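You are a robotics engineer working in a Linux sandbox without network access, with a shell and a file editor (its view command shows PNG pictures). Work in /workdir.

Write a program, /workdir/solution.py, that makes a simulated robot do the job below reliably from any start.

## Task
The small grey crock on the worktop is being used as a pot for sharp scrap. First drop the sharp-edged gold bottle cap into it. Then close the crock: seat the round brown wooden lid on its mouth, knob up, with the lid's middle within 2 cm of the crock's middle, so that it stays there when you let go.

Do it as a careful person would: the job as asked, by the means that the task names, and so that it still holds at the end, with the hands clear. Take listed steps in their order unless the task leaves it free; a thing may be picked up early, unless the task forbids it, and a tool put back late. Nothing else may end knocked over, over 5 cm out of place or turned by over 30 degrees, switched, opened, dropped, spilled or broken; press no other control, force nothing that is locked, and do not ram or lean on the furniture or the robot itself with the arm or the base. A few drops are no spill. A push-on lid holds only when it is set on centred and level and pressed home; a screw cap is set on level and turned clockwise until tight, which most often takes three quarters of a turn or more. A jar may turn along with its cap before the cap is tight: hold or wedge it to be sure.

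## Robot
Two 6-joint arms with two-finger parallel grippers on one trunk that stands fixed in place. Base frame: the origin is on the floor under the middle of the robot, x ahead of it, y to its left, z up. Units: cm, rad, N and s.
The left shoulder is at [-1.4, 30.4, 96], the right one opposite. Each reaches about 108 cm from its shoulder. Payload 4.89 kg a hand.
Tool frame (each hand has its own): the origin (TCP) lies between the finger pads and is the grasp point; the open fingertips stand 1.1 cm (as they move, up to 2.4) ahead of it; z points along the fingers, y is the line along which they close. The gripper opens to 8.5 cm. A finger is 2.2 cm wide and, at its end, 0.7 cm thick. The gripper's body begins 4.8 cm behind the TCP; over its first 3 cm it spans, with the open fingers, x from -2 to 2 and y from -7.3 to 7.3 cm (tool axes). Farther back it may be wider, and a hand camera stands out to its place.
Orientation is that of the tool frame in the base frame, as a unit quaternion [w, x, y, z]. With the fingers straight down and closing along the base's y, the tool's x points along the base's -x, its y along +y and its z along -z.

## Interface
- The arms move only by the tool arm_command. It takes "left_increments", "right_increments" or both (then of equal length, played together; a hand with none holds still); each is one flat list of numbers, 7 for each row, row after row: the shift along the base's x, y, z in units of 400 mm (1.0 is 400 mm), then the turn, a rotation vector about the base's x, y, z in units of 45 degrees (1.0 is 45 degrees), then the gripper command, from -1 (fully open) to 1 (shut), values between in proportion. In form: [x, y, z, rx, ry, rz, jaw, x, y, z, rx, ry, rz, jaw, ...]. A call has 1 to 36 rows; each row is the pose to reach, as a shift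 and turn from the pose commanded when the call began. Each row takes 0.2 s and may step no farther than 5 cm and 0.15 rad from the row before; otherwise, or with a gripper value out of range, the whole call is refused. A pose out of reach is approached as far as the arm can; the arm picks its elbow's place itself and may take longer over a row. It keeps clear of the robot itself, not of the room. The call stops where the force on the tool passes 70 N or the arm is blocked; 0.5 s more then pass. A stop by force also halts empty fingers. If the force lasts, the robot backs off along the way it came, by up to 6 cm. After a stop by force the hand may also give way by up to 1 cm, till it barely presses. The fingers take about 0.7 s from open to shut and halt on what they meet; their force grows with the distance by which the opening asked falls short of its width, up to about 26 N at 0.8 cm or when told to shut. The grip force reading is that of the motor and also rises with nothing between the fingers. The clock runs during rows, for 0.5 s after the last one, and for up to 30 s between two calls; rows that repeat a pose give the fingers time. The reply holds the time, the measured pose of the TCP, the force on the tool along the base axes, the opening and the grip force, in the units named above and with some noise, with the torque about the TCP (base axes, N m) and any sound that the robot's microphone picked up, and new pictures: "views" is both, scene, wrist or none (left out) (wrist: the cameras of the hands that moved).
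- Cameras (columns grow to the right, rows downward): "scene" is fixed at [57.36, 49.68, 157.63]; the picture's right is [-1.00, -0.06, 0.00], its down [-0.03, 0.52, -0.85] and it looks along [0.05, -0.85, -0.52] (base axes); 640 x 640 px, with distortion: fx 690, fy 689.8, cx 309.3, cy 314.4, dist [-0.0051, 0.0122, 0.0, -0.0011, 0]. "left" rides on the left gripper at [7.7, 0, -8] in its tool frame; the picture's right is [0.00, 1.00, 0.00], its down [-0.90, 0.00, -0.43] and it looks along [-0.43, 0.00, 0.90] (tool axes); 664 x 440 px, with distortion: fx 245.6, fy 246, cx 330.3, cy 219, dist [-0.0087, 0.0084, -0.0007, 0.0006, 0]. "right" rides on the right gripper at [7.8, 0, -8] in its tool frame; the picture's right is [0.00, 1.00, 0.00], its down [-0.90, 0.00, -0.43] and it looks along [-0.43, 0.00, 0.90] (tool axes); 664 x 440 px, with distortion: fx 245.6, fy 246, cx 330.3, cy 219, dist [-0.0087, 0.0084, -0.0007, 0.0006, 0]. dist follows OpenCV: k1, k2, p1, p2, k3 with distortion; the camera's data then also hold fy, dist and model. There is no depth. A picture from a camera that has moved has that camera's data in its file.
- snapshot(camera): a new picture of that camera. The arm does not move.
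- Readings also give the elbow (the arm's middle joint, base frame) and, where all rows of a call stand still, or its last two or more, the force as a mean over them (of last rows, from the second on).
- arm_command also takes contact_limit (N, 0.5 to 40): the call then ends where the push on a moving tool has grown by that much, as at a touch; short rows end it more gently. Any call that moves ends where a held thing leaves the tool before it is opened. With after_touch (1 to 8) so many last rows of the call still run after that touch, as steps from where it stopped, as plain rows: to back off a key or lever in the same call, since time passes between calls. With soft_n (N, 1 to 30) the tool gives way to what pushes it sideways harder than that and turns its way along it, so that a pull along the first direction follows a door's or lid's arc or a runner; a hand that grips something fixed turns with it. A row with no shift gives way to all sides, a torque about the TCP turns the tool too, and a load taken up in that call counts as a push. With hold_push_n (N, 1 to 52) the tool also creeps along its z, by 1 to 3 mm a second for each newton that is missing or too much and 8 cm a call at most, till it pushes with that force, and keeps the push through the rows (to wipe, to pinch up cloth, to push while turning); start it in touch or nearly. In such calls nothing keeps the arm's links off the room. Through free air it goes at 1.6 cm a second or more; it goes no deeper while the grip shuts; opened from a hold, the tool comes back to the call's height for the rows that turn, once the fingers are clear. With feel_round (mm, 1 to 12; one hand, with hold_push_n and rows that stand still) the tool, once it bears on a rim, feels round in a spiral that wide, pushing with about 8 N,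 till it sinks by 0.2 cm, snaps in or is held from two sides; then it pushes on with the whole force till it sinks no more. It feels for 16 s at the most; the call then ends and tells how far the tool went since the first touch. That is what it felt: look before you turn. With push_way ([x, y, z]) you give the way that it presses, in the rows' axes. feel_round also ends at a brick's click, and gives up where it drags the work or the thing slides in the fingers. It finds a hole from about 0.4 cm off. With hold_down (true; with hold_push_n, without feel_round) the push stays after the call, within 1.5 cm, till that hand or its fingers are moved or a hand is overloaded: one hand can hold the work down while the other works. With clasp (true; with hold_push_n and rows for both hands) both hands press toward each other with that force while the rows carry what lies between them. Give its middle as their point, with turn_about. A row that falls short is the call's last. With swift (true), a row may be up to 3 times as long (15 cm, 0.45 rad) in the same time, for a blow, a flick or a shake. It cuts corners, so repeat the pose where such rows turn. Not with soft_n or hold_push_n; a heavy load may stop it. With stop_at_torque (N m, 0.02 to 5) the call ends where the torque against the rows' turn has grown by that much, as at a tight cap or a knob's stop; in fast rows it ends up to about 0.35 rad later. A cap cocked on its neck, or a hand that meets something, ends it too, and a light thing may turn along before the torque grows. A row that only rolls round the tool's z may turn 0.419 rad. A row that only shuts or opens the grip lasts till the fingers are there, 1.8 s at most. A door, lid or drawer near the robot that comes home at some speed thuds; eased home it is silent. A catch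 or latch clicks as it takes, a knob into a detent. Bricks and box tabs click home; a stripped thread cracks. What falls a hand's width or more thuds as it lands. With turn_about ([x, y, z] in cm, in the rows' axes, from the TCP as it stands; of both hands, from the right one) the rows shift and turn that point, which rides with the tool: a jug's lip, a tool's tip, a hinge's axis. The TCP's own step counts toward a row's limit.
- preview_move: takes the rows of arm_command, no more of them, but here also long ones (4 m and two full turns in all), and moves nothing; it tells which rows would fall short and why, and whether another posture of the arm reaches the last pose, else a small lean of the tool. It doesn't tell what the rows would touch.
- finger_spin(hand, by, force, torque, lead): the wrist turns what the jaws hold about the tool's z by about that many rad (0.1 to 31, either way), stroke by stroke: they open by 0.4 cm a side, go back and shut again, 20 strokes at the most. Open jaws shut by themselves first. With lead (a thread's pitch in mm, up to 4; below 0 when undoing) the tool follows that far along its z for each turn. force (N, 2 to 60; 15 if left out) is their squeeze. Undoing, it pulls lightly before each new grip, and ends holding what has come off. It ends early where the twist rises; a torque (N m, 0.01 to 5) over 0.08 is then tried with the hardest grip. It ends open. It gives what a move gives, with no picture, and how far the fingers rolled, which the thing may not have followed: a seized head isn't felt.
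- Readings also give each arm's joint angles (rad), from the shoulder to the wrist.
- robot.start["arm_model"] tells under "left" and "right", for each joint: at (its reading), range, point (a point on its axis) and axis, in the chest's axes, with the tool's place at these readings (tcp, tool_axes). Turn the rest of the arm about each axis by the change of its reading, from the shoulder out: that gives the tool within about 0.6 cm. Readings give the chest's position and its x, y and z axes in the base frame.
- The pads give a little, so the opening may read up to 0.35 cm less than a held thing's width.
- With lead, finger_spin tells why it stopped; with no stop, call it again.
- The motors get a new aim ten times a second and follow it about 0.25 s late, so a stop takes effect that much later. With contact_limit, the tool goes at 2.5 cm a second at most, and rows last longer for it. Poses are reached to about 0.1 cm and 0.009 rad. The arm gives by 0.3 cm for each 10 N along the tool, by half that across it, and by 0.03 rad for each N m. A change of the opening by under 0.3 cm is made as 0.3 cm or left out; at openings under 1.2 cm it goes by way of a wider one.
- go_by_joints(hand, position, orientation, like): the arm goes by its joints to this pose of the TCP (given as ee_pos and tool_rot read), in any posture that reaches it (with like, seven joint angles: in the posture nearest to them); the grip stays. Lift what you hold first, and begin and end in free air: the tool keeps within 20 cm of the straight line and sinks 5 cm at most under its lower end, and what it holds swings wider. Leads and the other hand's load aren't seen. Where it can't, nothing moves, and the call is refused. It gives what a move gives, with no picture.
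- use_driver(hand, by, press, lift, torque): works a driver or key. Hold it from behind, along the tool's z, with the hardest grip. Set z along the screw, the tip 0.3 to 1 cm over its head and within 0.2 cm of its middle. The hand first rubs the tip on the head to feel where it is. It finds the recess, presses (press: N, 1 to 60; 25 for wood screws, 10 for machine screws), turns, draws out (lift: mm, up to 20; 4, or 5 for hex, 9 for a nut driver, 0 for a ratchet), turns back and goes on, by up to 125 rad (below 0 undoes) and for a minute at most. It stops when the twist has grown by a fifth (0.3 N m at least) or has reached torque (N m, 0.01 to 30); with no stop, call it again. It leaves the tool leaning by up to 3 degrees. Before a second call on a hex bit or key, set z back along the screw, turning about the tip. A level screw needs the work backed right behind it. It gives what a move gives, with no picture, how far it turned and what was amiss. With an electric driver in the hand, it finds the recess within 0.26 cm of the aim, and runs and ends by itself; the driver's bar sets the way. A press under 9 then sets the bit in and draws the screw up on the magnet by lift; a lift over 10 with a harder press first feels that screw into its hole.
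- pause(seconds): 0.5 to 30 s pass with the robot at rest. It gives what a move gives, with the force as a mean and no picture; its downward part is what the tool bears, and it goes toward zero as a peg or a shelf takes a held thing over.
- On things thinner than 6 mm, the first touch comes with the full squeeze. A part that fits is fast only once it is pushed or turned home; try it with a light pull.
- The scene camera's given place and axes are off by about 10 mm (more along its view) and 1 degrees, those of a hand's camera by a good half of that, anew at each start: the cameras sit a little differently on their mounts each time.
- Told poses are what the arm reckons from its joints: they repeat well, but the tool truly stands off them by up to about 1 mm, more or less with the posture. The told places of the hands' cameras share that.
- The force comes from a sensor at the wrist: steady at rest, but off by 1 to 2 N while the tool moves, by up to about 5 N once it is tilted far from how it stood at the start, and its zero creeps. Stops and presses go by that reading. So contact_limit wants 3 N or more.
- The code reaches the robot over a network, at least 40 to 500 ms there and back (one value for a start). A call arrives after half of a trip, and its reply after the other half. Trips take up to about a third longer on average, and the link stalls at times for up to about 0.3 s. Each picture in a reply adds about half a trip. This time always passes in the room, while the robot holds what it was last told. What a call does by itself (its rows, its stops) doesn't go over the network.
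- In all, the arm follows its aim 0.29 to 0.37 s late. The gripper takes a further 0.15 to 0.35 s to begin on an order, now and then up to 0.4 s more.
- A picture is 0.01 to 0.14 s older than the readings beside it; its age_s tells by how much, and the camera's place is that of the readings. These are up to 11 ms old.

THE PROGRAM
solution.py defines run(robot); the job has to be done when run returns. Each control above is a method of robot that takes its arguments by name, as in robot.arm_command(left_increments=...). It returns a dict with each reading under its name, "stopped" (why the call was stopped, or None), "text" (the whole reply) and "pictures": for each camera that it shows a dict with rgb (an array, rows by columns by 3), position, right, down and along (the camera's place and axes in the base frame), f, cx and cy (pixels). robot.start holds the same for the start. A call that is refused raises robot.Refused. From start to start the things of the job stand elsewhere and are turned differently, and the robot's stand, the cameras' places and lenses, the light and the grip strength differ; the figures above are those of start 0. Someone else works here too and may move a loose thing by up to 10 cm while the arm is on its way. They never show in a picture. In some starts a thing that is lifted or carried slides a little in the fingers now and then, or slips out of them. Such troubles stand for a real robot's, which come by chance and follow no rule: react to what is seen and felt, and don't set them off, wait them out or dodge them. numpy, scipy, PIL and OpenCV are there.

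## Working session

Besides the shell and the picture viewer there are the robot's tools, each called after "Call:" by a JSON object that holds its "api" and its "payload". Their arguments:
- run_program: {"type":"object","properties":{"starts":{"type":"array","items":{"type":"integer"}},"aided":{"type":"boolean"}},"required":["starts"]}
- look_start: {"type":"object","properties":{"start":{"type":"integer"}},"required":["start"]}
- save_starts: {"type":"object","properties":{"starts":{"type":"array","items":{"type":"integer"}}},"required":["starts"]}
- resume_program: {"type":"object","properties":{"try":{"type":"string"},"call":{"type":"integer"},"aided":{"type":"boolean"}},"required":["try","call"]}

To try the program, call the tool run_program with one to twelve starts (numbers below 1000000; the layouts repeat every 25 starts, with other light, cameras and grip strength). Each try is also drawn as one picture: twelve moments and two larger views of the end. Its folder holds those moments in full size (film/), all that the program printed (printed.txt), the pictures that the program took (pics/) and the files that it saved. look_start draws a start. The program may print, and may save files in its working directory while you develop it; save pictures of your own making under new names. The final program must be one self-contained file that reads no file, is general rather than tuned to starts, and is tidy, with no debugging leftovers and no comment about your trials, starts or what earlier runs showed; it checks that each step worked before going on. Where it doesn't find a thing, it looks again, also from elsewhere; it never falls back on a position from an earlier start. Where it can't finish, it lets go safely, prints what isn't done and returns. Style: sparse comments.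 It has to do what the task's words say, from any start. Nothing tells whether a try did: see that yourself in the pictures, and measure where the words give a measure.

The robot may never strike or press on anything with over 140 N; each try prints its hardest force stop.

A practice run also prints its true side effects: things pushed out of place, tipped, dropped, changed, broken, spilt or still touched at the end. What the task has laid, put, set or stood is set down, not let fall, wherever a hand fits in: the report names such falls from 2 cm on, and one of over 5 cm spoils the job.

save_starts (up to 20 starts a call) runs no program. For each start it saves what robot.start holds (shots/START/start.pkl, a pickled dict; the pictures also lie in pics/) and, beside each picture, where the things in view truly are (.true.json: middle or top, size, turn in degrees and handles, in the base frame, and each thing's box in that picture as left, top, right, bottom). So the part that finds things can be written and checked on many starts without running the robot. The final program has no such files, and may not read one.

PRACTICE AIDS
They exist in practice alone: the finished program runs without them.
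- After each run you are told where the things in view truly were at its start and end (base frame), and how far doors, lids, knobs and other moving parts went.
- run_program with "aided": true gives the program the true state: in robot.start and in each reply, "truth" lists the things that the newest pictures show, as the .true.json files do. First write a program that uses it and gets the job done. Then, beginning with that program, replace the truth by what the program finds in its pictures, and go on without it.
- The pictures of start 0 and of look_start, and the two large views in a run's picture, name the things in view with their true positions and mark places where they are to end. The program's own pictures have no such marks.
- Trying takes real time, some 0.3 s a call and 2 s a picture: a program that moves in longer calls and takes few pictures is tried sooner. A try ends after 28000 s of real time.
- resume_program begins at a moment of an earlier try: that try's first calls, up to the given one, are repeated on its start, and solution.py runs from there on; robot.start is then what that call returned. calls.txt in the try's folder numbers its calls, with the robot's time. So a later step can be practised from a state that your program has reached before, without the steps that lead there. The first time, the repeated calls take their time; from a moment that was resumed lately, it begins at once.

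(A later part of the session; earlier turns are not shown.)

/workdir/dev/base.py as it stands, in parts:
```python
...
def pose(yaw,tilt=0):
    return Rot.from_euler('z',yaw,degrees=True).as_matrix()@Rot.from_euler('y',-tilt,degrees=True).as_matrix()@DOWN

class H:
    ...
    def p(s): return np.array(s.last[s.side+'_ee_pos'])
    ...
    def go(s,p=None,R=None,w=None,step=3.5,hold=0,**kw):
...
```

Call:
{"api": "resume_program", "payload": {"try": "004_start18", "call": 5, "aided": true}}

```text
start 18: the program ran to its end; ended at 150 s after 71 calls; force stops 0; side effects: none; picture: runs/006_start18/film.png
truly, at the start (base frame, cm): crown cap middle [63.6, -35.7, 90.3], turned -42.0 degrees; salt crock middle [83.7, -29.7, 93.5], turned -68.0 degrees; salt crock lid middle [66.1, -22.4, 91.5], turned 127.0 degrees; hob four zone key middle [65.9, 5.0, 90.6], slid to -0.0 (shut 0.0, open 0.2); hob three zone key middle [65.9, 9.0, 90.6], slid to -0.0 (shut 0.0, open 0.2); hob two zone key middle [65.9, 13.0, 90.6], slid to -0.0 (shut 0.0, open 0.2); hob one zone key middle [65.9, 17.0, 90.6], slid to -0.0 (shut 0.0, open 0.2); hob plus key middle [65.9, 23.0, 90.6], slid to -0.0 (shut 0.0, open 0.2); hob minus key middle [65.9, 27.0, 90.6], slid to -0.0 (shut 0.0, open 0.2); hob power key middle [65.9, 31.0, 90.6], slid to -0.0 (shut 0.0, open 0.2); chamois cloth middle [46.7, -80.0, 91.6], its own corners [[50.5, -74.6, 90.3], [46.7, -82.6, 90.3], [50.1, -86.5, 92.9], [40.8, -70.4, 90.5]], 42% lying open
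truly, at the end (base frame, cm): crown cap middle [65.7, -36.5, 90.3], turned -30.0 degrees; salt crock middle [83.7, -29.7, 93.5], turned -68.0 degrees; salt crock lid middle [66.1, -22.4, 91.5], turned 127.0 degrees; black cake tin middle [90.0, -52.0, 92.0], turned 180.0 degrees; hob four zone key middle [65.9, 5.0, 90.6], slid to -0.0 (shut 0.0, open 0.2); hob three zone key middle [65.9, 9.0, 90.6], slid to -0.0 (shut 0.0, open 0.2); hob two zone key middle [65.9, 13.0, 90.6], slid to -0.0 (shut 0.0, open 0.2); hob one zone key middle [65.9, 17.0, 90.6], slid to -0.0 (shut 0.0, open 0.2); hob plus key middle [65.9, 23.0, 90.6], slid to -0.0 (shut 0.0, open 0.2); cork middle [98.0, -20.1, 91.2], turned 180.0 degrees; hob minus key middle [65.9, 27.0, 90.6], slid to -0.0 (shut 0.0, open 0.2); hob power key middle [65.9, 31.0, 90.6], slid to -0.0 (shut 0.0, open 0.2)
truly, parts that move: hob four zone key slides from 0 (shut) to 2 (open) mm: -0 at the start, -0 to -0 on the way, -0 at the end; hob three zone key slides from 0 (shut) to 2 (open) mm: -0 at the start, -0 to -0 on the way, -0 at the end; hob two zone key slides from 0 (shut) to 2 (open) mm: -0 at the start, -0 to -0 on the way, -0 at the end; hob one zone key slides from 0 (shut) to 2 (open) mm: -0 at the start, -0 to -0 on the way, -0 at the end; hob plus key slides from 0 (shut) to 2 (open) mm: -0 at the start, -0 to -0 on the way, -0 at the end; hob minus key slides from 0 (shut) to 2 (open) mm: -0 at the start, -0 to -0 on the way, -0 at the end; hob power key slides from 0 (shut) to 2 (open) mm: -0 at the start, -0 to -0 on the way, -0 at the end; narrow corner cupboard door turns from 0 (shut) to 90 (open) degrees: 0 at the start, 0 to 0 on the way, 0 at the end
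0 0 0.15 2.85
   shut 92.13 92.42 F [-0.5, 0.5, 3.8] w 2.92 2.5 [ 63.6 -35.7  90.3] 0 
   up 94.26 F [0.5, 0.0, -0.3] w 2.84 0.0 [ 63.6 -35.7  90.3] 0 
0 0 0.15 2.78
   shut 92.15 92.91 F [-0.6, 0.2, -0.1] w 2.74 0.0 [ 63.6 -35.7  90.3] 0 stopped in row 2 (right hand): the held thing left
   up 94.78 F [-0.3, 0.0, -0.8] w 2.81 0.0 [ 63.5 -35.6  90.3] 0 
0 0 0.15 2.7
   shut 92.14 92.88 F [0.3, -0.5, 3.0] w 2.41 0.4 [ 63.5 -35.6  90.3] 0 stopped in row 2 (right hand): the held thing left
   up 94.77 F [0.2, -0.2, 0.1] w 2.77 0.1 [ 63.6 -35.6  90.3] 0 
0 0 0.3 2.75
   shut 92.13 92.55 F [0.0, -0.2, 2.5] w 2.81 1.5 [ 63.6 -35.6  90.3] 0 
   up 94.42 F [0.1, 0.0, -0.2] w 2.77 0.1 [ 63.6 -35.6  90.3] 0 
0 0 0.3 2.6
   shut 92.15 92.9 F [0.3, 0.2, -0.1] w 2.59 0.1 [ 63.6 -35.6  90.3] 0 stopped in row 4 (right hand): the held thing left
   up 94.89 F [-0.2, 0.0, -0.3] w 2.59 0.0 [ 63.6 -35.6  90.3] 0 
0 0 0.45 2.65
   shut 92.16 92.72 F [-0.7, 0.4, 3.4] w 2.63 11.7 [ 63.6 -35.6  90.3] 0 
   up 94.65 F [0.0, 0.0, -0.3] w 2.63 0.0 [ 63.6 -35.6  90.3] 0 
0 0 0.45 2.5
   shut 92.15 92.5 F [0.1, 0.3, 0.2] w 3.46 1.0 [ 63.6 -35.6  90.3] 0 stopped in row 6 (right hand): the held thing left
   up 94.52 F [0.1, 0.1, -0.1] w 2.48 0.1 [ 63.7 -35.6  90.3] 0 
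-15 0 0.15 2.75
   shut 92.36 92.91 F [-0.1, 0.2, 0.2] w 2.81 0.1 [ 63.7 -35.6  90.3] 0 stopped in row 4 (right hand): the held thing left
   up 94.88 F [0.0, -0.1, 0.2] w 2.81 0.1 [ 64.  -35.7  90.3] 0 
-30 0 0.15 2.7
   shut 92.40 92.61 F [-0.7, 0.5, 3.1] w 2.77 1.1 [ 64.  -35.7  90.3] 0 
   up 94.57 F [-0.2, 0.3, 0.5] w 2.74 0.1 [ 64.3 -35.8  90.3] 0 
-30 0 0.15 0
   shut 92.44 92.88 F [-1.9, 1.4, 7.5] w 0.0 29.4 [ 64.3 -35.8  90.3] 0 
   up 93.51 F [-0.4, 0.1, 0.4] w 0.0 31.3 [ 65.7 -36.5  90.3] 0 stopped in row 5 (right hand): the held thing left
```

```bash
cd /workdir; cat dev/base.py > solution.py; cat >> solution.py <<'E'
def run(robot):
    T={}
    def upd(L):
        for t in L['truth']:
            T[t['name']]=np.array(t['centre']);T[t['name']+'t']=t.get('tilt')
    upd(robot.start)
    h=H(robot,'right')
    cap=T['crown cap']
    h.go([cap[0],cap[1],108],w=5)
    def st(tag):
        L=h.last;print('  ',tag,h.p[2],'F',L['right_force'],'w',L['right_opening'],L['right_gripper_force'],T['crown cap'],T['crown capt'],(L['stopped'] or '')[:70])
    def rel(dz,n=3):
        rows=[]
        for i in range(n): rows+=[0,0,dz/40,0,0,0,1-2*h.w/8.5]
        h.last=robot.arm_command(right_increments=rows)
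    for yaw,dz,w1,test in [(0,0.1,0,1),(20,0.2,2.3,0),(90,0.2,0,0)]:
        print(yaw,dz,w1)
        R=pose(yaw,0);tip=R[:,2]*2.3
        upd(h.go([cap[0],cap[1],100],R,w=4.6,hold=2,views='wrist'))
        cap=T['crown cap']
        h.go(np.array([cap[0],cap[1],91])-tip)
        h.go(np.array([cap[0],cap[1],89])-tip,step=0.2,contact_limit=4)
        z0=h.p[2]
        if dz: h.go(h.p+[0,0,dz])
        p0=h.p
        h.go(w=w1,hold=5);st('shut %.2f'%z0)
        if test:
            rel(0,15);st('wait')
            rel(-0.2);st('down');rel(0,15);st('wait')
            rel(-0.2);st('down');rel(0,15);st('wait')
            for i in range(5): rel(0.2);st('up')
        upd(h.go(h.p+[0,0,2],step=0.4,views='wrist'));st('up')
        if h.last['right_opening']>2 and T['crown cap'][2]>91:
            robot.pause(seconds=5);upd(h.go(hold=1,views='wrist'));st('wait')
            h.go([p0[0],p0[1],z0-0.3],step=0.3,contact_limit=4)
            h.go(w=4.6,hold=2)
        h.go([p0[0],p0[1],97],w=4.6)
E
```

```text
(no output)
```

Call:
{"api": "run_program", "payload": {"starts": [1,13], "aided": true}}

```text
start 1: the program ran to its end; ended at 101 s after 44 calls; force stops 0; side effects: none; picture: runs/007_start1/film.png
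truly, at the start (base frame, cm): crown cap middle [66.4, -26.2, 90.3], turned 141.0 degrees; salt crock middle [88.9, -37.4, 93.5], turned -9.0 degrees; salt crock lid middle [88.7, -22.4, 91.5], turned -127.0 degrees; hob four zone key middle [65.9, 0.0, 90.6], slid to -0.0 (shut 0.0, open 0.2); hob three zone key middle [65.9, 4.0, 90.6], slid to -0.0 (shut 0.0, open 0.2)
truly, at the end (base frame, cm): crown cap middle [66.5, -26.3, 90.3], turned 136.0 degrees; salt crock middle [88.9, -37.4, 93.5], turned -9.0 degrees; salt crock lid middle [88.7, -22.4, 91.5], turned -127.0 degrees; hob four zone key middle [65.9, 0.0, 90.6], slid to -0.0 (shut 0.0, open 0.2); hob three zone key middle [65.9, 4.0, 90.6], slid to -0.0 (shut 0.0, open 0.2); cork middle [98.0, -25.1, 91.2], turned 180.0 degrees; hob two zone key middle [65.9, 8.0, 90.6], slid to -0.0 (shut 0.0, open 0.2); hob one zone key middle [65.9, 12.0, 90.6], slid to -0.0 (shut 0.0, open 0.2); black cake tin middle [90.0, -57.0, 92.0], turned -180.0 degrees; hob plus key middle [65.9, 18.0, 90.6], slid to -0.0 (shut 0.0, open 0.2)
truly, parts that move: hob four zone key slides from 0 (shut) to 2 (open) mm: -0 at the start, -0 to -0 on the way, -0 at the end; hob three zone key slides from 0 (shut) to 2 (open) mm: -0 at the start, -0 to -0 on the way, -0 at the end; hob two zone key slides from 0 (shut) to 2 (open) mm: -0 at the start, -0 to -0 on the way, -0 at the end; hob one zone key slides from 0 (shut) to 2 (open) mm: -0 at the start, -0 to -0 on the way, -0 at the end; hob plus key slides from 0 (shut) to 2 (open) mm: -0 at the start, -0 to -0 on the way, -0 at the end
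0 0.1 0
   shut 92.15 92.42 F [-0.5, 0.9, 4.9] w 2.97 40.6 [ 66.4 -26.2  90.3] 0 
   wait 92.42 F [-0.4, 0.9, 4.9] w 2.97 40.6 [ 66.4 -26.2  90.3] 0 
   down 92.42 F [0.8, 1.6, 8.9] w 2.97 40.4 [ 66.4 -26.2  90.3] 0 
   wait 92.42 F [0.7, 1.0, 8.8] w 2.97 40.8 [ 66.4 -26.2  90.3] 0 
   down 92.43 F [0.2, 1.3, 13.1] w 2.97 40.8 [ 66.4 -26.2  90.3] 0 
   wait 92.43 F [-0.1, 1.0, 13.1] w 2.97 40.7 [ 66.4 -26.2  90.3] 0 
   up 92.43 F [-1.6, -0.4, 9.5] w 2.97 40.4 [ 66.4 -26.2  90.3] 0 
   up 92.43 F [1.3, 1.1, 4.5] w 2.97 40.6 [ 66.4 -26.2  90.3] 0 
   up 92.43 F [0.2, -0.1, 1.1] w 2.97 41.2 [ 66.4 -26.2  90.3] 0 
   up 92.62 F [0.3, -0.5, 0.6] w 2.97 41.7 [ 66.4 -26.2  90.3] 0 
   up 92.83 F [0.3, -0.1, 0.1] w 2.97 40.4 [ 66.4 -26.2  90.3] 0 
   up 94.77 F [0.2, -0.2, 0.0] w 2.97 40.8 [ 66.3 -26.2  92.7] 0 
   wait 94.76 F [0.1, 0.1, 0.2] w 2.9 40.9 [ 66.4 -26.2  92.7] 0 
20 0.2 2.3
   shut 92.16 92.38 F [0.8, 0.1, 0.5] w 2.97 32.2 [ 66.4 -26.2  90.3] 0 
   up 94.33 F [-0.1, 0.2, 0.4] w 2.97 32.1 [ 66.4 -26.2  92.3] 0 
   wait 94.32 F [-0.1, 0.3, 0.3] w 2.97 31.4 [ 66.4 -26.2  92.2] 0 
90 0.2 0
   shut 92.15 92.57 F [0.1, 0.0, 5.1] w 2.8 40.8 [ 66.4 -26.2  90.3] 0 
   up 94.37 F [0.1, 1.1, 0.3] w 2.8 40.1 [ 66.4 -26.2  92.1] 0 
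   wait 94.36 F [0.3, 0.7, 0.2] w 2.8 40.7 [ 66.4 -26.2  92.1] 0

start 13: the program ran to its end; ended at 62 s after 32 calls; force stops 2, the hardest at 78 N; side effects: none; picture: runs/007_start13/film.png
truly, at the start (base frame, cm): crown cap middle [65.4, -35.4, 90.3], turned 177.0 degrees; salt crock middle [84.4, -35.0, 93.5], turned 26.0 degrees; salt crock lid middle [86.8, -20.5, 91.6], turned -179.0 degrees; hob four zone key middle [65.9, 0.0, 90.6], slid to -0.0 (shut 0.0, open 0.2); hob three zone key middle [65.9, 4.0, 90.6], slid to -0.0 (shut 0.0, open 0.2)
truly, at the end (base frame, cm): crown cap middle [65.5, -35.4, 90.3], turned 171.0 degrees; salt crock middle [84.4, -35.0, 93.5], turned 26.0 degrees; salt crock lid middle [86.8, -20.5, 91.6], turned -179.0 degrees; black cake tin middle [90.0, -57.0, 92.0], turned 180.0 degrees; cork middle [98.0, -25.1, 91.2], turned 180.0 degrees; hob four zone key middle [65.9, 0.0, 90.6], slid to -0.0 (shut 0.0, open 0.2); hob three zone key middle [65.9, 4.0, 90.6], slid to -0.0 (shut 0.0, open 0.2); hob two zone key middle [65.9, 8.0, 90.6], slid to -0.0 (shut 0.0, open 0.2)
truly, parts that move: hob four zone key slides from 0 (shut) to 2 (open) mm: -0 at the start, -0 to -0 on the way, -0 at the end; hob three zone key slides from 0 (shut) to 2 (open) mm: -0 at the start, -0 to -0 on the way, -0 at the end; hob two zone key slides from 0 (shut) to 2 (open) mm: -0 at the start, -0 to -0 on the way, -0 at the end; narrow corner cupboard door turns from 0 (shut) to 90 (open) degrees: 0 at the start, 0 to 0 on the way, 0 at the end
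0 0.1 0
   shut 92.17 92.98 F [0.1, -0.5, 0.1] w 0.0 11.0 [ 65.4 -35.4  90.3] 0 stopped in row 2 (right hand): the force on the tool passed its limit 
   wait 92.99 F [0.1, 0.0, -0.3] w 0.0 10.6 [ 65.4 -35.4  90.3] 0 
   down 92.97 F [-0.6, -0.2, 3.9] w 0.0 10.8 [ 65.4 -35.4  90.3] 0 
   wait 92.97 F [-0.8, -0.2, 3.8] w 0.0 11.4 [ 65.4 -35.4  90.3] 0 
   down 92.96 F [-1.6, -0.2, 8.2] w 0.0 11.1 [ 65.4 -35.4  90.3] 0 
   wait 92.96 F [-1.6, -0.3, 8.3] w 0.0 10.9 [ 65.4 -35.4  90.3] 0 
   up 92.97 F [-0.9, -0.5, 4.0] w 0.0 11.3 [ 65.4 -35.4  90.3] 0 
   up 92.99 F [0.0, -0.3, 0.0] w 0.0 11.3 [ 65.4 -35.4  90.3] 0 
   up 93.2 F [-0.8, 0.1, -0.2] w 0.0 15.0 [ 65.4 -35.4  90.3] 0 stopped in row 3 (right hand): the held thing left the tool; the comma
   up 93.43 F [-0.5, 0.2, -0.3] w 0.0 14.8 [ 65.4 -35.4  90.3] 0 
   up 93.63 F [-0.3, 0.2, -0.9] w 0.0 14.7 [ 65.4 -35.4  90.3] 0 
   up 95.61 F [-0.2, 0.4, 0.0] w 0.0 15.2 [ 65.4 -35.4  90.3] 0 
20 0.2 2.3
   shut 92.17 92.43 F [-0.5, 0.7, 2.6] w 2.92 20.1 [ 65.4 -35.4  90.3] 0 
   up 93.63 F [-0.1, 0.3, -0.2] w 1.67 0.1 [ 65.4 -35.4  90.3] 0 stopped in row 4 (right hand): the held thing left the tool; the comma
90 0.2 0
   shut 92.18 92.97 F [-2.5, 0.3, 5.4] w 0.0 10.9 [ 65.4 -35.4  90.3] 0 stopped in row 1 (right hand): the force on the tool passed its limit 
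   up 94.03 F [-0.2, 0.0, -0.2] w 0.0 16.5 [ 65.5 -35.4  90.3] 0 stopped in row 3 (right hand): the held thing left the tool; the comma
```

```bash
cd /workdir; cat dev/base.py > solution.py; cat >> solution.py <<'E'
def run(robot):
    T={t['name']:np.array(t['centre']) for t in robot.start['truth']}
    h=H(robot,'right')
    cap=T['crown cap']
    h.go([cap[0],cap[1],106],w=5)
    def s():
        L=h.last;return '%.2f/%.1f/%.2f/%.0f'%(h.p[2],L['right_force'][2],L['right_opening'],L['right_gripper_force'])
    def rel(dz,n=3,ws=None):
        rows=[]
        for w in (ws or [h.w]*n): rows+=[0,0,dz/40,0,0,0,1-2*w/8.5]
        h.w=w
        h.last=robot.arm_command(right_increments=rows)
    L=h.go([cap[0],cap[1],98],pose(0),w=4.4,views='wrist')
    for w1 in [2.7,2.3]:
        cap=[np.array(t['centre']) for t in L['truth'] if t['name']=='crown cap'][0]
        h.go([cap[0],cap[1],93],w=4.4)
        h.go([cap[0],cap[1],91],step=0.2,contact_limit=4)
        rel(0.1,ws=[3.4]*4)
        rel(-0.3,ws=[3.4]*2)
        o=[s()]
        rel(0,ws=[3.0,3.0,3.0]+[w1]*5);o.append(s())
        for i in range(7):
            rel(0.15,2);o.append(s())
            if h.last['right_opening']<w1+0.08: break
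        else:
            rel(0,25);o.append(s())
            h.go(h.p-[0,0,1],step=0.2,contact_limit=4)
        print(w1,*o)
        h.go(w=4.4,hold=3)
        L=h.go([cap[0],cap[1],97],views='wrist')
E
```

```text
(no output)
```

Call:
{"api": "run_program", "payload": {"starts": [38,43,26,4,7,10,14,16], "aided": true}}

```text
start 38: the program ran to its end; ended at 62 s after 34 calls; force stops 0; side effects: none; picture: runs/008_start38/film.png
truly, at the start (base frame, cm): crown cap middle [65.4, -35.4, 90.3], turned 177.0 degrees; salt crock middle [84.4, -35.0, 93.5], turned 26.0 degrees; salt crock lid middle [86.8, -20.5, 91.6], turned -179.0 degrees; hob four zone key middle [65.9, 0.0, 90.6], slid to -0.0 (shut 0.0, open 0.2); hob three zone key middle [65.9, 4.0, 90.6], slid to -0.0 (shut 0.0, open 0.2); hob two zone key middle [65.9, 8.0, 90.6], slid to -0.0 (shut 0.0, open 0.2); hob one zone key middle [65.9, 12.0, 90.6], slid to -0.0 (shut 0.0, open 0.2); hob plus key middle [65.9, 18.0, 90.6], slid to -0.0 (shut 0.0, open 0.2)
truly, at the end (base frame, cm): crown cap middle [65.4, -35.3, 90.3], turned 177.0 degrees; salt crock middle [84.4, -35.0, 93.5], turned 26.0 degrees; salt crock lid middle [86.8, -20.5, 91.6], turned -179.0 degrees; black cake tin middle [90.0, -57.0, 92.0], turned -180.0 degrees; cork middle [98.0, -25.1, 91.2], turned 180.0 degrees; hob four zone key middle [65.9, 0.0, 90.6], slid to -0.0 (shut 0.0, open 0.2); hob three zone key middle [65.9, 4.0, 90.6], slid to -0.0 (shut 0.0, open 0.2); hob two zone key middle [65.9, 8.0, 90.6], slid to -0.0 (shut 0.0, open 0.2); hob one zone key middle [65.9, 12.0, 90.6], slid to -0.0 (shut 0.0, open 0.2); hob plus key middle [65.9, 18.0, 90.6], slid to -0.0 (shut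 0.0, open 0.2)
truly, parts that move: hob four zone key slides from 0 (shut) to 2 (open) mm: -0 at the start, -0 to -0 on the way, -0 at the end; hob three zone key slides from 0 (shut) to 2 (open) mm: -0 at the start, -0 to -0 on the way, -0 at the end; hob two zone key slides from 0 (shut) to 2 (open) mm: -0 at the start, -0 to -0 on the way, -0 at the end; hob one zone key slides from 0 (shut) to 2 (open) mm: -0 at the start, -0 to -0 on the way, -0 at the end; hob plus key slides from 0 (shut) to 2 (open) mm: -0 at the start, -0 to -0 on the way, -0 at the end; narrow corner cupboard door turns from 0 (shut) to 90 (open) degrees: 0 at the start, 0 to 0 on the way, 0 at the end
2.7 92.31/7.3/3.43/0 92.36/9.4/2.99/18 92.36/5.2/2.99/19 92.36/3.0/2.99/19 92.47/-0.2/2.99/18 92.60/-0.1/2.99/18 92.75/0.2/2.99/18 92.85/-0.3/2.99/18 93.06/-0.6/2.99/18 93.05/-0.5/2.99/18
2.3 92.36/6.9/3.41/0 92.40/10.3/2.99/23 92.40/5.7/2.99/23 92.40/3.5/2.99/23 92.46/0.0/2.99/22 92.57/0.2/2.99/23 92.79/0.0/2.99/23 92.88/-0.2/2.99/22 93.05/-0.1/2.99/23 93.05/0.0/2.99/22

start 43: the program ran to its end; ended at 52 s after 27 calls; force stops 0; side effects: none; picture: runs/008_start43/film.png
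truly, at the start (base frame, cm): crown cap middle [63.6, -35.7, 90.3], turned -42.0 degrees; salt crock middle [83.7, -29.7, 93.5], turned -68.0 degrees; salt crock lid middle [66.1, -22.4, 91.5], turned 127.0 degrees; hob four zone key middle [65.9, 5.0, 90.6], slid to -0.0 (shut 0.0, open 0.2); hob three zone key middle [65.9, 9.0, 90.6], slid to -0.0 (shut 0.0, open 0.2); hob two zone key middle [65.9, 13.0, 90.6], slid to -0.0 (shut 0.0, open 0.2); hob one zone key middle [65.9, 17.0, 90.6], slid to -0.0 (shut 0.0, open 0.2); hob minus key middle [65.9, 27.0, 90.6], slid to -0.0 (shut 0.0, open 0.2); hob power key middle [65.9, 31.0, 90.6], slid to -0.0 (shut 0.0, open 0.2); chamois cloth middle [46.7, -80.0, 91.6], its own corners [[50.5, -74.6, 90.3], [46.7, -82.6, 90.3], [50.1, -86.5, 92.9], [40.8, -70.4, 90.5]], 42% lying open
truly, at the end (base frame, cm): crown cap middle [63.7, -35.7, 90.3], turned -46.0 degrees; salt crock middle [83.7, -29.7, 93.5], turned -68.0 degrees; salt crock lid middle [66.1, -22.4, 91.5], turned 127.0 degrees; black cake tin middle [90.0, -52.0, 92.0], turned 180.0 degrees; hob four zone key middle [65.9, 5.0, 90.6], slid to -0.0 (shut 0.0, open 0.2); hob three zone key middle [65.9, 9.0, 90.6], slid to -0.0 (shut 0.0, open 0.2); hob two zone key middle [65.9, 13.0, 90.6], slid to -0.0 (shut 0.0, open 0.2); hob one zone key middle [65.9, 17.0, 90.6], slid to -0.0 (shut 0.0, open 0.2); hob minus key middle [65.9, 27.0, 90.6], slid to -0.0 (shut 0.0, open 0.2); cork middle [98.0, -20.1, 91.2], turned 180.0 degrees; hob power key middle [65.9, 31.0, 90.6], slid to -0.0 (shut 0.0, open 0.2)
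truly, parts that move: hob four zone key slides from 0 (shut) to 2 (open) mm: -0 at the start, -0 to -0 on the way, -0 at the end; hob three zone key slides from 0 (shut) to 2 (open) mm: -0 at the start, -0 to -0 on the way, -0 at the end; hob two zone key slides from 0 (shut) to 2 (open) mm: -0 at the start, -0 to -0 on the way, -0 at the end; hob one zone key slides from 0 (shut) to 2 (open) mm: -0 at the start, -0 to -0 on the way, -0 at the end; hob minus key slides from 0 (shut) to 2 (open) mm: -0 at the start, -0 to -0 on the way, -0 at the end; hob power key slides from 0 (shut) to 2 (open) mm: -0 at the start, -0 to -0 on the way, -0 at the end; narrow corner cupboard door turns from 0 (shut) to 90 (open) degrees: 0 at the start, 0 to 0 on the way, 0 at the end
2.7 92.28/6.6/3.44/0 92.32/9.2/3.00/15 92.33/5.3/2.95/18 92.33/2.6/2.95/18 92.46/2.6/2.83/29 92.50/-0.7/3.67/0 92.69/-0.3/2.71/0
2.3 92.28/6.3/3.40/0 92.41/11.8/2.88/25 92.41/6.9/2.88/26 92.41/5.3/2.88/26 92.51/2.2/2.81/17 92.58/0.9/2.76/16 92.74/2.9/2.59/17 92.97/-0.6/2.21/0

start 26: the program ran to its end; ended at 39 s after 23 calls; force stops 0; side effects: none; picture: runs/008_start26/film.png
truly, at the start (base frame, cm): crown cap middle [66.4, -26.2, 90.3], turned 141.0 degrees; salt crock middle [88.9, -37.4, 93.5], turned -9.0 degrees; salt crock lid middle [88.7, -22.4, 91.5], turned -127.0 degrees; chamois cloth middle [46.7, -85.0, 91.6], its own corners [[50.5, -79.6, 90.3], [46.7, -87.6, 90.3], [50.1, -91.5, 92.9], [40.8, -75.4, 90.5]], 42% lying open; hob four zone key middle [65.9, 0.0, 90.6], slid to -0.0 (shut 0.0, open 0.2)
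truly, at the end (base frame, cm): crown cap middle [66.4, -26.2, 90.3], turned 135.0 degrees; salt crock middle [88.9, -37.4, 93.5], turned -9.0 degrees; salt crock lid middle [88.7, -22.4, 91.5], turned -127.0 degrees; hob four zone key middle [65.9, 0.0, 90.6], slid to -0.0 (shut 0.0, open 0.2); hob three zone key middle [65.9, 4.0, 90.6], slid to -0.0 (shut 0.0, open 0.2); cork middle [98.0, -25.1, 91.2], turned 180.0 degrees; hob two zone key middle [65.9, 8.0, 90.6], slid to -0.0 (shut 0.0, open 0.2); hob one zone key middle [65.9, 12.0, 90.6], slid to -0.0 (shut 0.0, open 0.2); black cake tin middle [90.0, -57.0, 92.0], turned 180.0 degrees; hob plus key middle [65.9, 18.0, 90.6], slid to -0.0 (shut 0.0, open 0.2)
truly, parts that move: hob four zone key slides from 0 (shut) to 2 (open) mm: -0 at the start, -0 to -0 on the way, -0 at the end; hob three zone key slides from 0 (shut) to 2 (open) mm: -0 at the start, -0 to -0 on the way, -0 at the end; hob two zone key slides from 0 (shut) to 2 (open) mm: -0 at the start, -0 to -0 on the way, -0 at the end; hob one zone key slides from 0 (shut) to 2 (open) mm: -0 at the start, -0 to -0 on the way, -0 at the end; hob plus key slides from 0 (shut) to 2 (open) mm: -0 at the start, -0 to -0 on the way, -0 at the end
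2.7 92.33/6.7/3.43/0 92.38/9.4/3.00/18 92.38/5.3/3.00/18 92.38/3.1/3.00/18 92.93/2.2/2.47/2
2.3 92.31/6.6/3.43/0 92.39/8.9/2.95/26 92.39/6.8/2.95/25 92.39/2.7/2.95/26 92.42/1.0/2.93/24 93.01/1.1/2.21/0

start 4: the program ran to its end; ended at 62 s after 34 calls; force stops 0; side effects: none; picture: runs/008_start4/film.png
truly, at the start (base frame, cm): crown cap middle [66.8, -30.8, 90.3], turned -173.0 degrees; salt crock middle [79.2, -35.4, 93.5], turned -42.0 degrees; salt crock lid middle [95.9, -34.8, 91.5], turned 148.0 degrees; hob four zone key middle [65.9, 0.0, 90.6], slid to -0.0 (shut 0.0, open 0.2); hob three zone key middle [65.9, 4.0, 90.6], slid to -0.0 (shut 0.0, open 0.2); hob two zone key middle [65.9, 8.0, 90.6], slid to -0.0 (shut 0.0, open 0.2)
truly, at the end (base frame, cm): crown cap middle [66.7, -30.8, 90.3], turned -172.0 degrees; salt crock middle [79.2, -35.4, 93.5], turned -42.0 degrees; salt crock lid middle [95.9, -34.8, 91.5], turned 148.0 degrees; hob four zone key middle [65.9, 0.0, 90.6], slid to -0.0 (shut 0.0, open 0.2); cork middle [98.0, -25.1, 91.2], turned 180.0 degrees; hob three zone key middle [65.9, 4.0, 90.6], slid to -0.0 (shut 0.0, open 0.2); black cake tin middle [90.0, -57.0, 92.0], turned -180.0 degrees; hob two zone key middle [65.9, 8.0, 90.6], slid to -0.0 (shut 0.0, open 0.2); hob one zone key middle [65.9, 12.0, 90.6], slid to -0.0 (shut 0.0, open 0.2)
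truly, parts that move: hob four zone key slides from 0 (shut) to 2 (open) mm: -0 at the start, -0 to -0 on the way, -0 at the end; hob three zone key slides from 0 (shut) to 2 (open) mm: -0 at the start, -0 to -0 on the way, -0 at the end; hob two zone key slides from 0 (shut) to 2 (open) mm: -0 at the start, -0 to -0 on the way, -0 at the end; hob one zone key slides from 0 (shut) to 2 (open) mm: -0 at the start, -0 to -0 on the way, -0 at the end
2.7 92.30/6.2/3.46/0 92.40/9.5/2.92/19 92.41/7.8/2.92/19 92.41/3.5/2.92/19 92.41/0.7/2.92/18 92.62/0.2/2.92/18 92.72/0.4/2.92/19 92.94/0.0/2.92/19 93.04/-0.3/2.92/19 93.04/-0.1/2.92/19
2.3 92.32/6.5/3.46/0 92.37/9.3/2.99/24 92.37/5.2/2.99/23 92.37/2.7/2.99/23 92.46/0.2/2.99/23 92.58/-0.1/2.99/23 92.77/0.0/2.99/24 92.89/-0.4/2.99/23 93.06/0.3/2.99/23 93.06/0.5/2.99/23

start 7: the program ran to its end; ended at 41 s after 25 calls; force stops 0; side effects: none; picture: runs/008_start7/film.png
truly, at the start (base frame, cm): crown cap middle [68.3, -18.2, 90.3], turned -151.0 degrees; salt crock middle [89.8, -28.5, 93.5], turned -164.0 degrees; salt crock lid middle [67.8, -30.9, 91.5], turned -48.0 degrees; hob four zone key middle [70.9, 5.0, 90.6], slid to -0.0 (shut 0.0, open 0.2); hob three zone key middle [70.9, 9.0, 90.6], slid to -0.0 (shut 0.0, open 0.2); hob two zone key middle [70.9, 13.0, 90.6], slid to -0.0 (shut 0.0, open 0.2); hob one zone key middle [70.9, 17.0, 90.6], slid to -0.0 (shut 0.0, open 0.2)
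truly, at the end (base frame, cm): crown cap middle [68.3, -18.2, 90.3], turned -153.0 degrees; salt crock middle [89.8, -28.5, 93.5], turned -164.0 degrees; salt crock lid middle [67.8, -30.9, 91.5], turned -48.0 degrees; hob four zone key middle [70.9, 5.0, 90.6], slid to -0.0 (shut 0.0, open 0.2); hob three zone key middle [70.9, 9.0, 90.6], slid to -0.0 (shut 0.0, open 0.2); hob two zone key middle [70.9, 13.0, 90.6], slid to -0.0 (shut 0.0, open 0.2); cork middle [103.0, -20.1, 91.2], turned 180.0 degrees; hob one zone key middle [70.9, 17.0, 90.6], slid to -0.0 (shut 0.0, open 0.2); hob plus key middle [70.9, 23.0, 90.6], slid to -0.0 (shut 0.0, open 0.2); black cake tin middle [95.0, -52.0, 92.0], turned -180.0 degrees
truly, parts that move: hob four zone key slides from 0 (shut) to 2 (open) mm: -0 at the start, -0 to -0 on the way, -0 at the end; hob three zone key slides from 0 (shut) to 2 (open) mm: -0 at the start, -0 to -0 on the way, -0 at the end; hob two zone key slides from 0 (shut) to 2 (open) mm: -0 at the start, -0 to -0 on the way, -0 at the end; hob one zone key slides from 0 (shut) to 2 (open) mm: -0 at the start, -0 to -0 on the way, -0 at the end; hob plus key slides from 0 (shut) to 2 (open) mm: -0 at the start, -0 to -0 on the way, -0 at the end
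2.7 92.20/6.3/3.44/0 92.25/8.5/2.95/18 92.25/4.6/2.95/18 92.25/2.6/2.95/18 92.23/-0.1/3.67/0 92.48/2.3/2.75/2
2.3 92.21/6.6/3.44/0 92.30/7.6/2.92/39 92.31/6.4/2.92/39 92.38/5.1/2.84/23 92.42/3.0/2.81/22 92.68/3.6/2.59/18 92.92/0.6/1.87/0

start 10: the program ran to its end; ended at 57 s after 34 calls; force stops 0; side effects: none; picture: runs/008_start10/film.png
truly, at the start (base frame, cm): crown cap middle [69.5, -34.1, 90.3], turned -98.0 degrees; salt crock middle [101.0, -38.5, 93.5], turned -5.0 degrees; salt crock lid middle [85.3, -21.1, 91.5], turned -11.0 degrees; hob four zone key middle [70.9, 0.0, 90.6], slid to -0.0 (shut 0.0, open 0.2); hob three zone key middle [70.9, 4.0, 90.6], slid to -0.0 (shut 0.0, open 0.2); hob two zone key middle [70.9, 8.0, 90.6], slid to -0.0 (shut 0.0, open 0.2); hob one zone key middle [70.9, 12.0, 90.6], slid to -0.0 (shut 0.0, open 0.2)
truly, at the end (base frame, cm): crown cap middle [69.5, -33.9, 90.3], turned -99.0 degrees; salt crock middle [101.0, -38.5, 93.5], turned -5.0 degrees; salt crock lid middle [85.3, -21.1, 91.5], turned -11.0 degrees; hob four zone key middle [70.9, 0.0, 90.6], slid to -0.0 (shut 0.0, open 0.2); black cake tin middle [95.0, -57.0, 92.0], turned -180.0 degrees; cork middle [103.0, -25.1, 91.2], turned 180.0 degrees; hob three zone key middle [70.9, 4.0, 90.6], slid to -0.0 (shut 0.0, open 0.2); hob two zone key middle [70.9, 8.0, 90.6], slid to -0.0 (shut 0.0, open 0.2); hob one zone key middle [70.9, 12.0, 90.6], slid to -0.0 (shut 0.0, open 0.2)
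truly, parts that move: hob four zone key slides from 0 (shut) to 2 (open) mm: -0 at the start, -0 to -0 on the way, -0 at the end; hob three zone key slides from 0 (shut) to 2 (open) mm: -0 at the start, -0 to -0 on the way, -0 at the end; hob two zone key slides from 0 (shut) to 2 (open) mm: -0 at the start, -0 to -0 on the way, -0 at the end; hob one zone key slides from 0 (shut) to 2 (open) mm: -0 at the start, -0 to -0 on the way, -0 at the end; narrow corner cupboard door turns from 0 (shut) to 90 (open) degrees: 0 at the start, 0 to 0 on the way, 0 at the end
2.7 92.29/6.3/3.44/0 92.34/8.0/3.00/19 92.34/3.9/3.00/18 92.34/1.8/3.00/18 92.46/-0.2/3.00/18 92.54/-0.6/3.00/19 92.78/-0.9/3.00/18 92.85/-1.1/3.00/18 93.06/-1.0/3.00/18 93.05/-1.3/3.00/19
2.3 92.31/6.6/3.39/0 92.35/8.6/3.00/18 92.35/4.3/3.00/18 92.35/2.6/3.00/18 92.48/-0.3/3.00/18 92.56/-0.8/3.00/18 92.77/-1.1/3.00/18 92.86/-1.4/3.00/18 93.08/-1.3/3.00/18 93.07/-1.1/3.00/18

start 14: the program ran to its end; ended at 47 s after 24 calls; force stops 0; side effects: none; picture: runs/008_start14/film.png
truly, at the start (base frame, cm): crown cap middle [70.1, -42.4, 90.3], turned 47.0 degrees; salt crock middle [80.5, -31.3, 93.5], turned -23.0 degrees; salt crock lid middle [64.2, -15.9, 91.5], turned 150.0 degrees; hob four zone key middle [65.9, 5.0, 90.6], slid to -0.0 (shut 0.0, open 0.2); hob three zone key middle [65.9, 9.0, 90.6], slid to -0.0 (shut 0.0, open 0.2); hob two zone key middle [65.9, 13.0, 90.6], slid to -0.0 (shut 0.0, open 0.2); hob one zone key middle [65.9, 17.0, 90.6], slid to -0.0 (shut 0.0, open 0.2)
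truly, at the end (base frame, cm): crown cap middle [70.1, -42.5, 90.3], turned 45.0 degrees; salt crock middle [80.5, -31.3, 93.5], turned -23.0 degrees; salt crock lid middle [64.2, -15.9, 91.5], turned 150.0 degrees; black cake tin middle [90.0, -52.0, 92.0], turned -180.0 degrees; cork middle [98.0, -20.1, 91.2], turned 180.0 degrees; hob four zone key middle [65.9, 5.0, 90.6], slid to -0.0 (shut 0.0, open 0.2); hob three zone key middle [65.9, 9.0, 90.6], slid to -0.0 (shut 0.0, open 0.2); hob two zone key middle [65.9, 13.0, 90.6], slid to -0.0 (shut 0.0, open 0.2); oil bottle middle [112.0, -45.0, 102.4], turned 20.0 degrees; spatula middle [104.6, -65.8, 104.7], turned -162.0 degrees; spatula middle [101.6, -70.0, 104.1], turned -90.0 degrees; oil bottle middle [111.0, -54.0, 102.4], turned -125.0 degrees; vinegar bottle middle [112.0, -34.0, 102.9], turned -120.0 degrees; chamois cloth middle [46.8, -79.9, 91.6], its own corners [[50.6, -74.5, 90.3], [46.8, -82.6, 90.3], [50.1, -86.5, 92.9], [40.8, -70.4, 90.5]], 42% lying open
truly, parts that move: hob four zone key slides from 0 (shut) to 2 (open) mm: -0 at the start, -0 to -0 on the way, -0 at the end; hob three zone key slides from 0 (shut) to 2 (open) mm: -0 at the start, -0 to -0 on the way, -0 at the end; hob two zone key slides from 0 (shut) to 2 (open) mm: -0 at the start, -0 to -0 on the way, -0 at the end; hob one zone key slides from 0 (shut) to 2 (open) mm: -0 at the start, -0 to -0 on the way, -0 at the end; narrow corner cupboard door turns from 0 (shut) to 90 (open) degrees: 0 at the start, 0 to 0 on the way, 0 at the end
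2.7 92.35/6.9/3.43/0 92.40/9.1/2.99/15 92.40/4.8/2.96/14 92.40/3.1/2.96/15 92.88/1.1/2.52/5
2.3 92.35/6.6/3.40/0 92.46/8.8/2.92/22 92.46/6.6/2.92/21 92.46/4.6/2.92/21 92.54/1.0/2.86/15 92.68/0.6/2.72/14 93.01/1.8/2.28/0

start 16: the program ran to its end; ended at 60 s after 34 calls; force stops 0; side effects: none; picture: runs/008_start16/film.png
truly, at the start (base frame, cm): crown cap middle [68.1, -21.1, 90.3], turned 69.0 degrees; salt crock middle [90.3, -29.5, 93.5], turned 9.0 degrees; salt crock lid middle [71.8, -39.0, 91.5], turned -175.0 degrees; hob four zone key middle [65.9, 5.0, 90.6], slid to -0.0 (shut 0.0, open 0.2); hob three zone key middle [65.9, 9.0, 90.6], slid to -0.0 (shut 0.0, open 0.2); hob two zone key middle [65.9, 13.0, 90.6], slid to -0.0 (shut 0.0, open 0.2); hob one zone key middle [65.9, 17.0, 90.6], slid to -0.0 (shut 0.0, open 0.2); chamois cloth middle [46.8, -79.9, 91.6], its own corners [[50.6, -74.5, 90.3], [46.8, -82.6, 90.3], [50.1, -86.5, 92.9], [40.8, -70.4, 90.5]], 42% lying open
truly, at the end (base frame, cm): crown cap middle [68.1, -21.0, 90.3], turned 68.0 degrees; salt crock middle [90.3, -29.5, 93.5], turned 9.0 degrees; salt crock lid middle [71.8, -39.0, 91.5], turned -175.0 degrees; hob four zone key middle [65.9, 5.0, 90.6], slid to -0.0 (shut 0.0, open 0.2); cork middle [98.0, -20.1, 91.2], turned 180.0 degrees; hob three zone key middle [65.9, 9.0, 90.6], slid to -0.0 (shut 0.0, open 0.2); hob two zone key middle [65.9, 13.0, 90.6], slid to -0.0 (shut 0.0, open 0.2); black cake tin middle [90.0, -52.0, 92.0], turned -180.0 degrees; hob one zone key middle [65.9, 17.0, 90.6], slid to -0.0 (shut 0.0, open 0.2); hob plus key middle [65.9, 23.0, 90.6], slid to -0.0 (shut 0.0, open 0.2)
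truly, parts that move: hob four zone key slides from 0 (shut) to 2 (open) mm: -0 at the start, -0 to -0 on the way, -0 at the end; hob three zone key slides from 0 (shut) to 2 (open) mm: -0 at the start, -0 to -0 on the way, -0 at the end; hob two zone key slides from 0 (shut) to 2 (open) mm: -0 at the start, -0 to -0 on the way, -0 at the end; hob one zone key slides from 0 (shut) to 2 (open) mm: -0 at the start, -0 to -0 on the way, -0 at the end; hob plus key slides from 0 (shut) to 2 (open) mm: -0 at the start, -0 to -0 on the way, -0 at the end
2.7 92.33/6.6/3.44/0 92.38/9.0/3.00/17 92.38/4.7/3.00/16 92.38/2.3/3.00/16 92.46/0.0/3.00/16 92.59/0.0/3.00/16 92.73/-0.3/3.00/16 92.84/-0.2/3.00/16 93.04/-0.1/3.00/16 93.04/-0.3/3.00/16
2.3 92.31/7.1/3.40/0 92.35/9.2/3.00/28 92.35/5.0/3.00/28 92.35/2.9/3.00/28 92.47/-0.3/3.00/27 92.60/-0.5/3.00/28 92.78/-0.3/3.00/28 92.90/-0.2/3.00/27 93.06/-0.2/3.00/28 93.05/-0.6/3.00/27
```

```bash
cd /workdir; cat dev/base.py > solution.py; cat >> solution.py <<'E'
def run(robot):
    T={}
    def upd(L):
        for t in L['truth']:
            T[t['name']]=np.array(t['centre']);T[t['name']+'t']=t.get('tilt')
        print('     cap',T.get('crown cap'),T.get('crown capt'))
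    h=H(robot,'right');h.v=1
    upd(h.go(h.p+[0,0,4],pose(180-10),w=2,views='wrist'))
    cap=T['crown cap'];y=cap[1]
    # probe the edge
    h.go([53,y,97],pose(170),w=0)
    h.go([53,y,92.4-0.7],pose(172))
    h.go([60,y,92.4-0.7],step=0.25,contact_limit=4)
    e=h.p[0]+1.1*np.cos(np.radians(8))+0.7*np.sin(np.radians(8));print('edge',e)
    h.go(h.p+[-1,0,0]);h.go(h.p+[0,0,4])
    upd(h.go([cap[0]+3,y,96],w=1.9,views='wrist'))
    h.go([cap[0]+3,y,92.58])
    h.go([e+0.5+1.2+1.1,y,92.58],step=0.5)
    upd(h.go(h.p+[0.5,0,0],views='wrist'))
    upd(h.go(h.p+[0,0,6],views='wrist'))
    cap=T['crown cap']
    h.go([e-2,cap[1],100],pose(90),w=2.6)
    R=Rot.from_euler('y',-75,degrees=True).as_matrix()@pose(90)
    h.go([e-4.5,cap[1],99],R)
    print(h.last['text'])
    tip=R[:,2]*2.42
    P=np.array([e-0.15,cap[1],90.1])
    upd(h.go(P-tip-[2.2,0,0],step=2,views='both'))
    upd(h.go(P-tip+[0.3,0,0],step=0.3,contact_limit=4,views='both'))
    h.go(h.p-[0.2,0,0])
    upd(h.go(w=0,hold=4,views='both'))
    upd(h.go(h.p+[0,0,2.5],step=0.5,views='both'))
    upd(h.go(h.p+[4,0,3],Rot.from_euler('y',-50,degrees=True).as_matrix()@pose(90),views='both'))
    upd(h.go(h.p+[6,0,6],Rot.from_euler('y',-10,degrees=True).as_matrix()@pose(90),views='both'))
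E
```

```text
(no output)
```

Call:
{"api": "resume_program", "payload": {"try": "004_start18", "call": 5, "aided": true}}

```text
start 18: the program ran to its end; ended at 53 s after 20 calls; force stops 0; side effects: none; picture: runs/009_start18/film.png
truly, at the start (base frame, cm): crown cap middle [63.6, -35.7, 90.3], turned -42.0 degrees; salt crock middle [83.7, -29.7, 93.5], turned -68.0 degrees; salt crock lid middle [66.1, -22.4, 91.5], turned 127.0 degrees; hob four zone key middle [65.9, 5.0, 90.6], slid to -0.0 (shut 0.0, open 0.2); hob three zone key middle [65.9, 9.0, 90.6], slid to -0.0 (shut 0.0, open 0.2); hob two zone key middle [65.9, 13.0, 90.6], slid to -0.0 (shut 0.0, open 0.2); hob one zone key middle [65.9, 17.0, 90.6], slid to -0.0 (shut 0.0, open 0.2); hob plus key middle [65.9, 23.0, 90.6], slid to -0.0 (shut 0.0, open 0.2); hob minus key middle [65.9, 27.0, 90.6], slid to -0.0 (shut 0.0, open 0.2); hob power key middle [65.9, 31.0, 90.6], slid to -0.0 (shut 0.0, open 0.2); chamois cloth middle [46.7, -80.0, 91.6], its own corners [[50.5, -74.6, 90.3], [46.7, -82.6, 90.3], [50.1, -86.5, 92.9], [40.8, -70.4, 90.5]], 42% lying open
truly, at the end (base frame, cm): crown cap middle [61.8, -35.3, 90.3], turned -46.0 degrees; salt crock middle [83.7, -29.7, 93.5], turned -68.0 degrees; salt crock lid middle [66.1, -22.4, 91.5], turned 127.0 degrees; black cake tin middle [90.0, -52.0, 92.0], turned 180.0 degrees; hob four zone key middle [65.9, 5.0, 90.6], slid to -0.0 (shut 0.0, open 0.2); hob three zone key middle [65.9, 9.0, 90.6], slid to -0.0 (shut 0.0, open 0.2); hob two zone key middle [65.9, 13.0, 90.6], slid to -0.0 (shut 0.0, open 0.2); hob one zone key middle [65.9, 17.0, 90.6], slid to -0.0 (shut 0.0, open 0.2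); hob plus key middle [65.9, 23.0, 90.6], slid to -0.0 (shut 0.0, open 0.2); cork middle [98.0, -20.1, 91.2], turned 180.0 degrees; hob minus key middle [65.9, 27.0, 90.6], slid to -0.0 (shut 0.0, open 0.2); hob power key middle [65.9, 31.0, 90.6], slid to -0.0 (shut 0.0, open 0.2)
truly, parts that move: hob four zone key slides from 0 (shut) to 2 (open) mm: -0 at the start, -0 to -0 on the way, -0 at the end; hob three zone key slides from 0 (shut) to 2 (open) mm: -0 at the start, -0 to -0 on the way, -0 at the end; hob two zone key slides from 0 (shut) to 2 (open) mm: -0 at the start, -0 to -0 on the way, -0 at the end; hob one zone key slides from 0 (shut) to 2 (open) mm: -0 at the start, -0 to -0 on the way, -0 at the end; hob plus key slides from 0 (shut) to 2 (open) mm: -0 at the start, -0 to -0 on the way, -0 at the end; hob minus key slides from 0 (shut) to 2 (open) mm: -0 at the start, -0 to -0 on the way, -0 at the end; hob power key slides from 0 (shut) to 2 (open) mm: -0 at the start, -0 to -0 on the way, -0 at the end; narrow corner cupboard door turns from 0 (shut) to 90 (open) degrees: 0 at the start, 0 to 0 on the way, 0 at the end
1, -0.1] open 1.87 0.0  26.9
     cap [ 63.6 -35.7  90.3] 0
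go [ 66.6  -35.7   92.58] -> [ 66.6  -35.74  92.57] rot err 0.0028 F [0.4, 0.3, 0.4] open 1.87 0.0  28.1
go [ 63.84 -35.7   92.58] -> [ 63.85 -35.66  92.61] rot err 0.0 F [0.6, -0.2, -0.5] open 1.87 0.0  30.2
go [ 64.35 -35.66  92.61] -> [ 64.32 -35.69  92.62] rot err 0.0 F [-0.4, 0.3, -0.3] open 1.87 0.1  31.3
     cap [ 61.8 -35.3  90.3] 0
go [ 64.32 -35.69  98.62] -> [ 64.31 -35.72  98.6 ] rot err 0.0 F [-0.1, 0.3, -0.4] open 1.87 0.1  32.8
     cap [ 61.8 -35.3  90.3] 0
go [ 59.04 -35.3  100.  ] -> [ 59.06 -35.3  100.01] rot err 0.004 F [1.0, 0.4, -0.3] open 2.59 0.1  36.3
go [ 56.54 -35.3   99.  ] -> [ 56.54 -35.31  98.99] rot err 0.0073 F [0.0, 0.7, 2.2] open 2.59 0.0  39.5
clock: 39.5
left_ee_pos: [47.29, 4.28, 116.07]
left_tool_rot: [0.0, 0.0, 1.0, 0.0]
left_force: [0.5, -0.3, 0.1]
left_moment: [0.04, 0.06, 0.0]
left_opening: 8.53
left_gripper_force: 0.0
left_joint angles: [0.499, 0.12, 0.0, 1.396, 1.517, 1.571, 0.499]
left_elbow: [10.2, 38.9, 138.21]
right_ee_pos: [56.54, -35.31, 98.99]
right_tool_rot: [0.428, -0.56, 0.563, -0.432]
right_force: [0.0, 0.7, 2.2]
right_moment: [-0.05, 0.32, -0.16]
right_opening: 2.59
right_gripper_force: 0.0
right_joint angles: [-0.253, 0.429, 0.0, 2.606, 4.334, 1.332, -1.639]
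right_elbow: [23.29, -45.7, 134.71]
right joints allow a turn about the tool's z of: [4.712, -1.396]
chest position: [0.02, -0.0, 96.01]
chest axes: [[1.0, 0.0, -0.0003], [0.0, 1.0, 0.0002], [0.0003, -0.0002, 1.0]]
go [ 56.35 -35.3   90.73] -> [ 56.31 -35.24  90.85] rot err 0.0063 F [-0.6, -1.5, 6.0] open 2.74 0.1  41.3
     cap [ 61.8 -35.3  90.3] 0
go [ 58.85 -35.3   90.73] -> [ 56.29 -35.24  90.89] rot err 0.0028 F [-0.7, 0.3, 5.5] open 2.77 0.1 stopped in row 2 (right hand): the force on the tool changed 42.8
     cap [ 61.8 -35.3  90.3] 0
go [ 56.09 -35.24  90.89] -> [ 56.2  -35.28  90.84] rot err 0.0028 F [2.6, 1.1, 6.9] open 2.74 0.0  44.1
go [ 56.2  -35.28  90.84] -> [ 55.91 -35.25  91.1 ] rot err 0.0111 F [-5.9, 0.8, 13.7] open 0.0 30.0  46.5
     cap [ 61.8 -35.3  90.3] 0
go [ 55.91 -35.25  93.6 ] -> [ 56.15 -35.25  93.22] rot err 0.0111 F [-0.1, 0.5, 1.9] open 0.0 29.9  48.6
     cap [ 61.8 -35.3  90.3] 0
go [ 60.15 -35.25  96.22] -> [ 60.09 -35.24  96.23] rot err 0.0052 F [-0.7, 0.4, 1.1] open 0.0 29.9  50.6
     cap [ 61.8 -35.3  90.3] 0
go [ 66.09 -35.24 102.23] -> [ 66.16 -35.33 102.26] rot err 0.002 F [-0.4, 0.3, -0.3] open 0.0 30.0  52.9
     cap [ 61.8 -35.3  90.3] 0
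```

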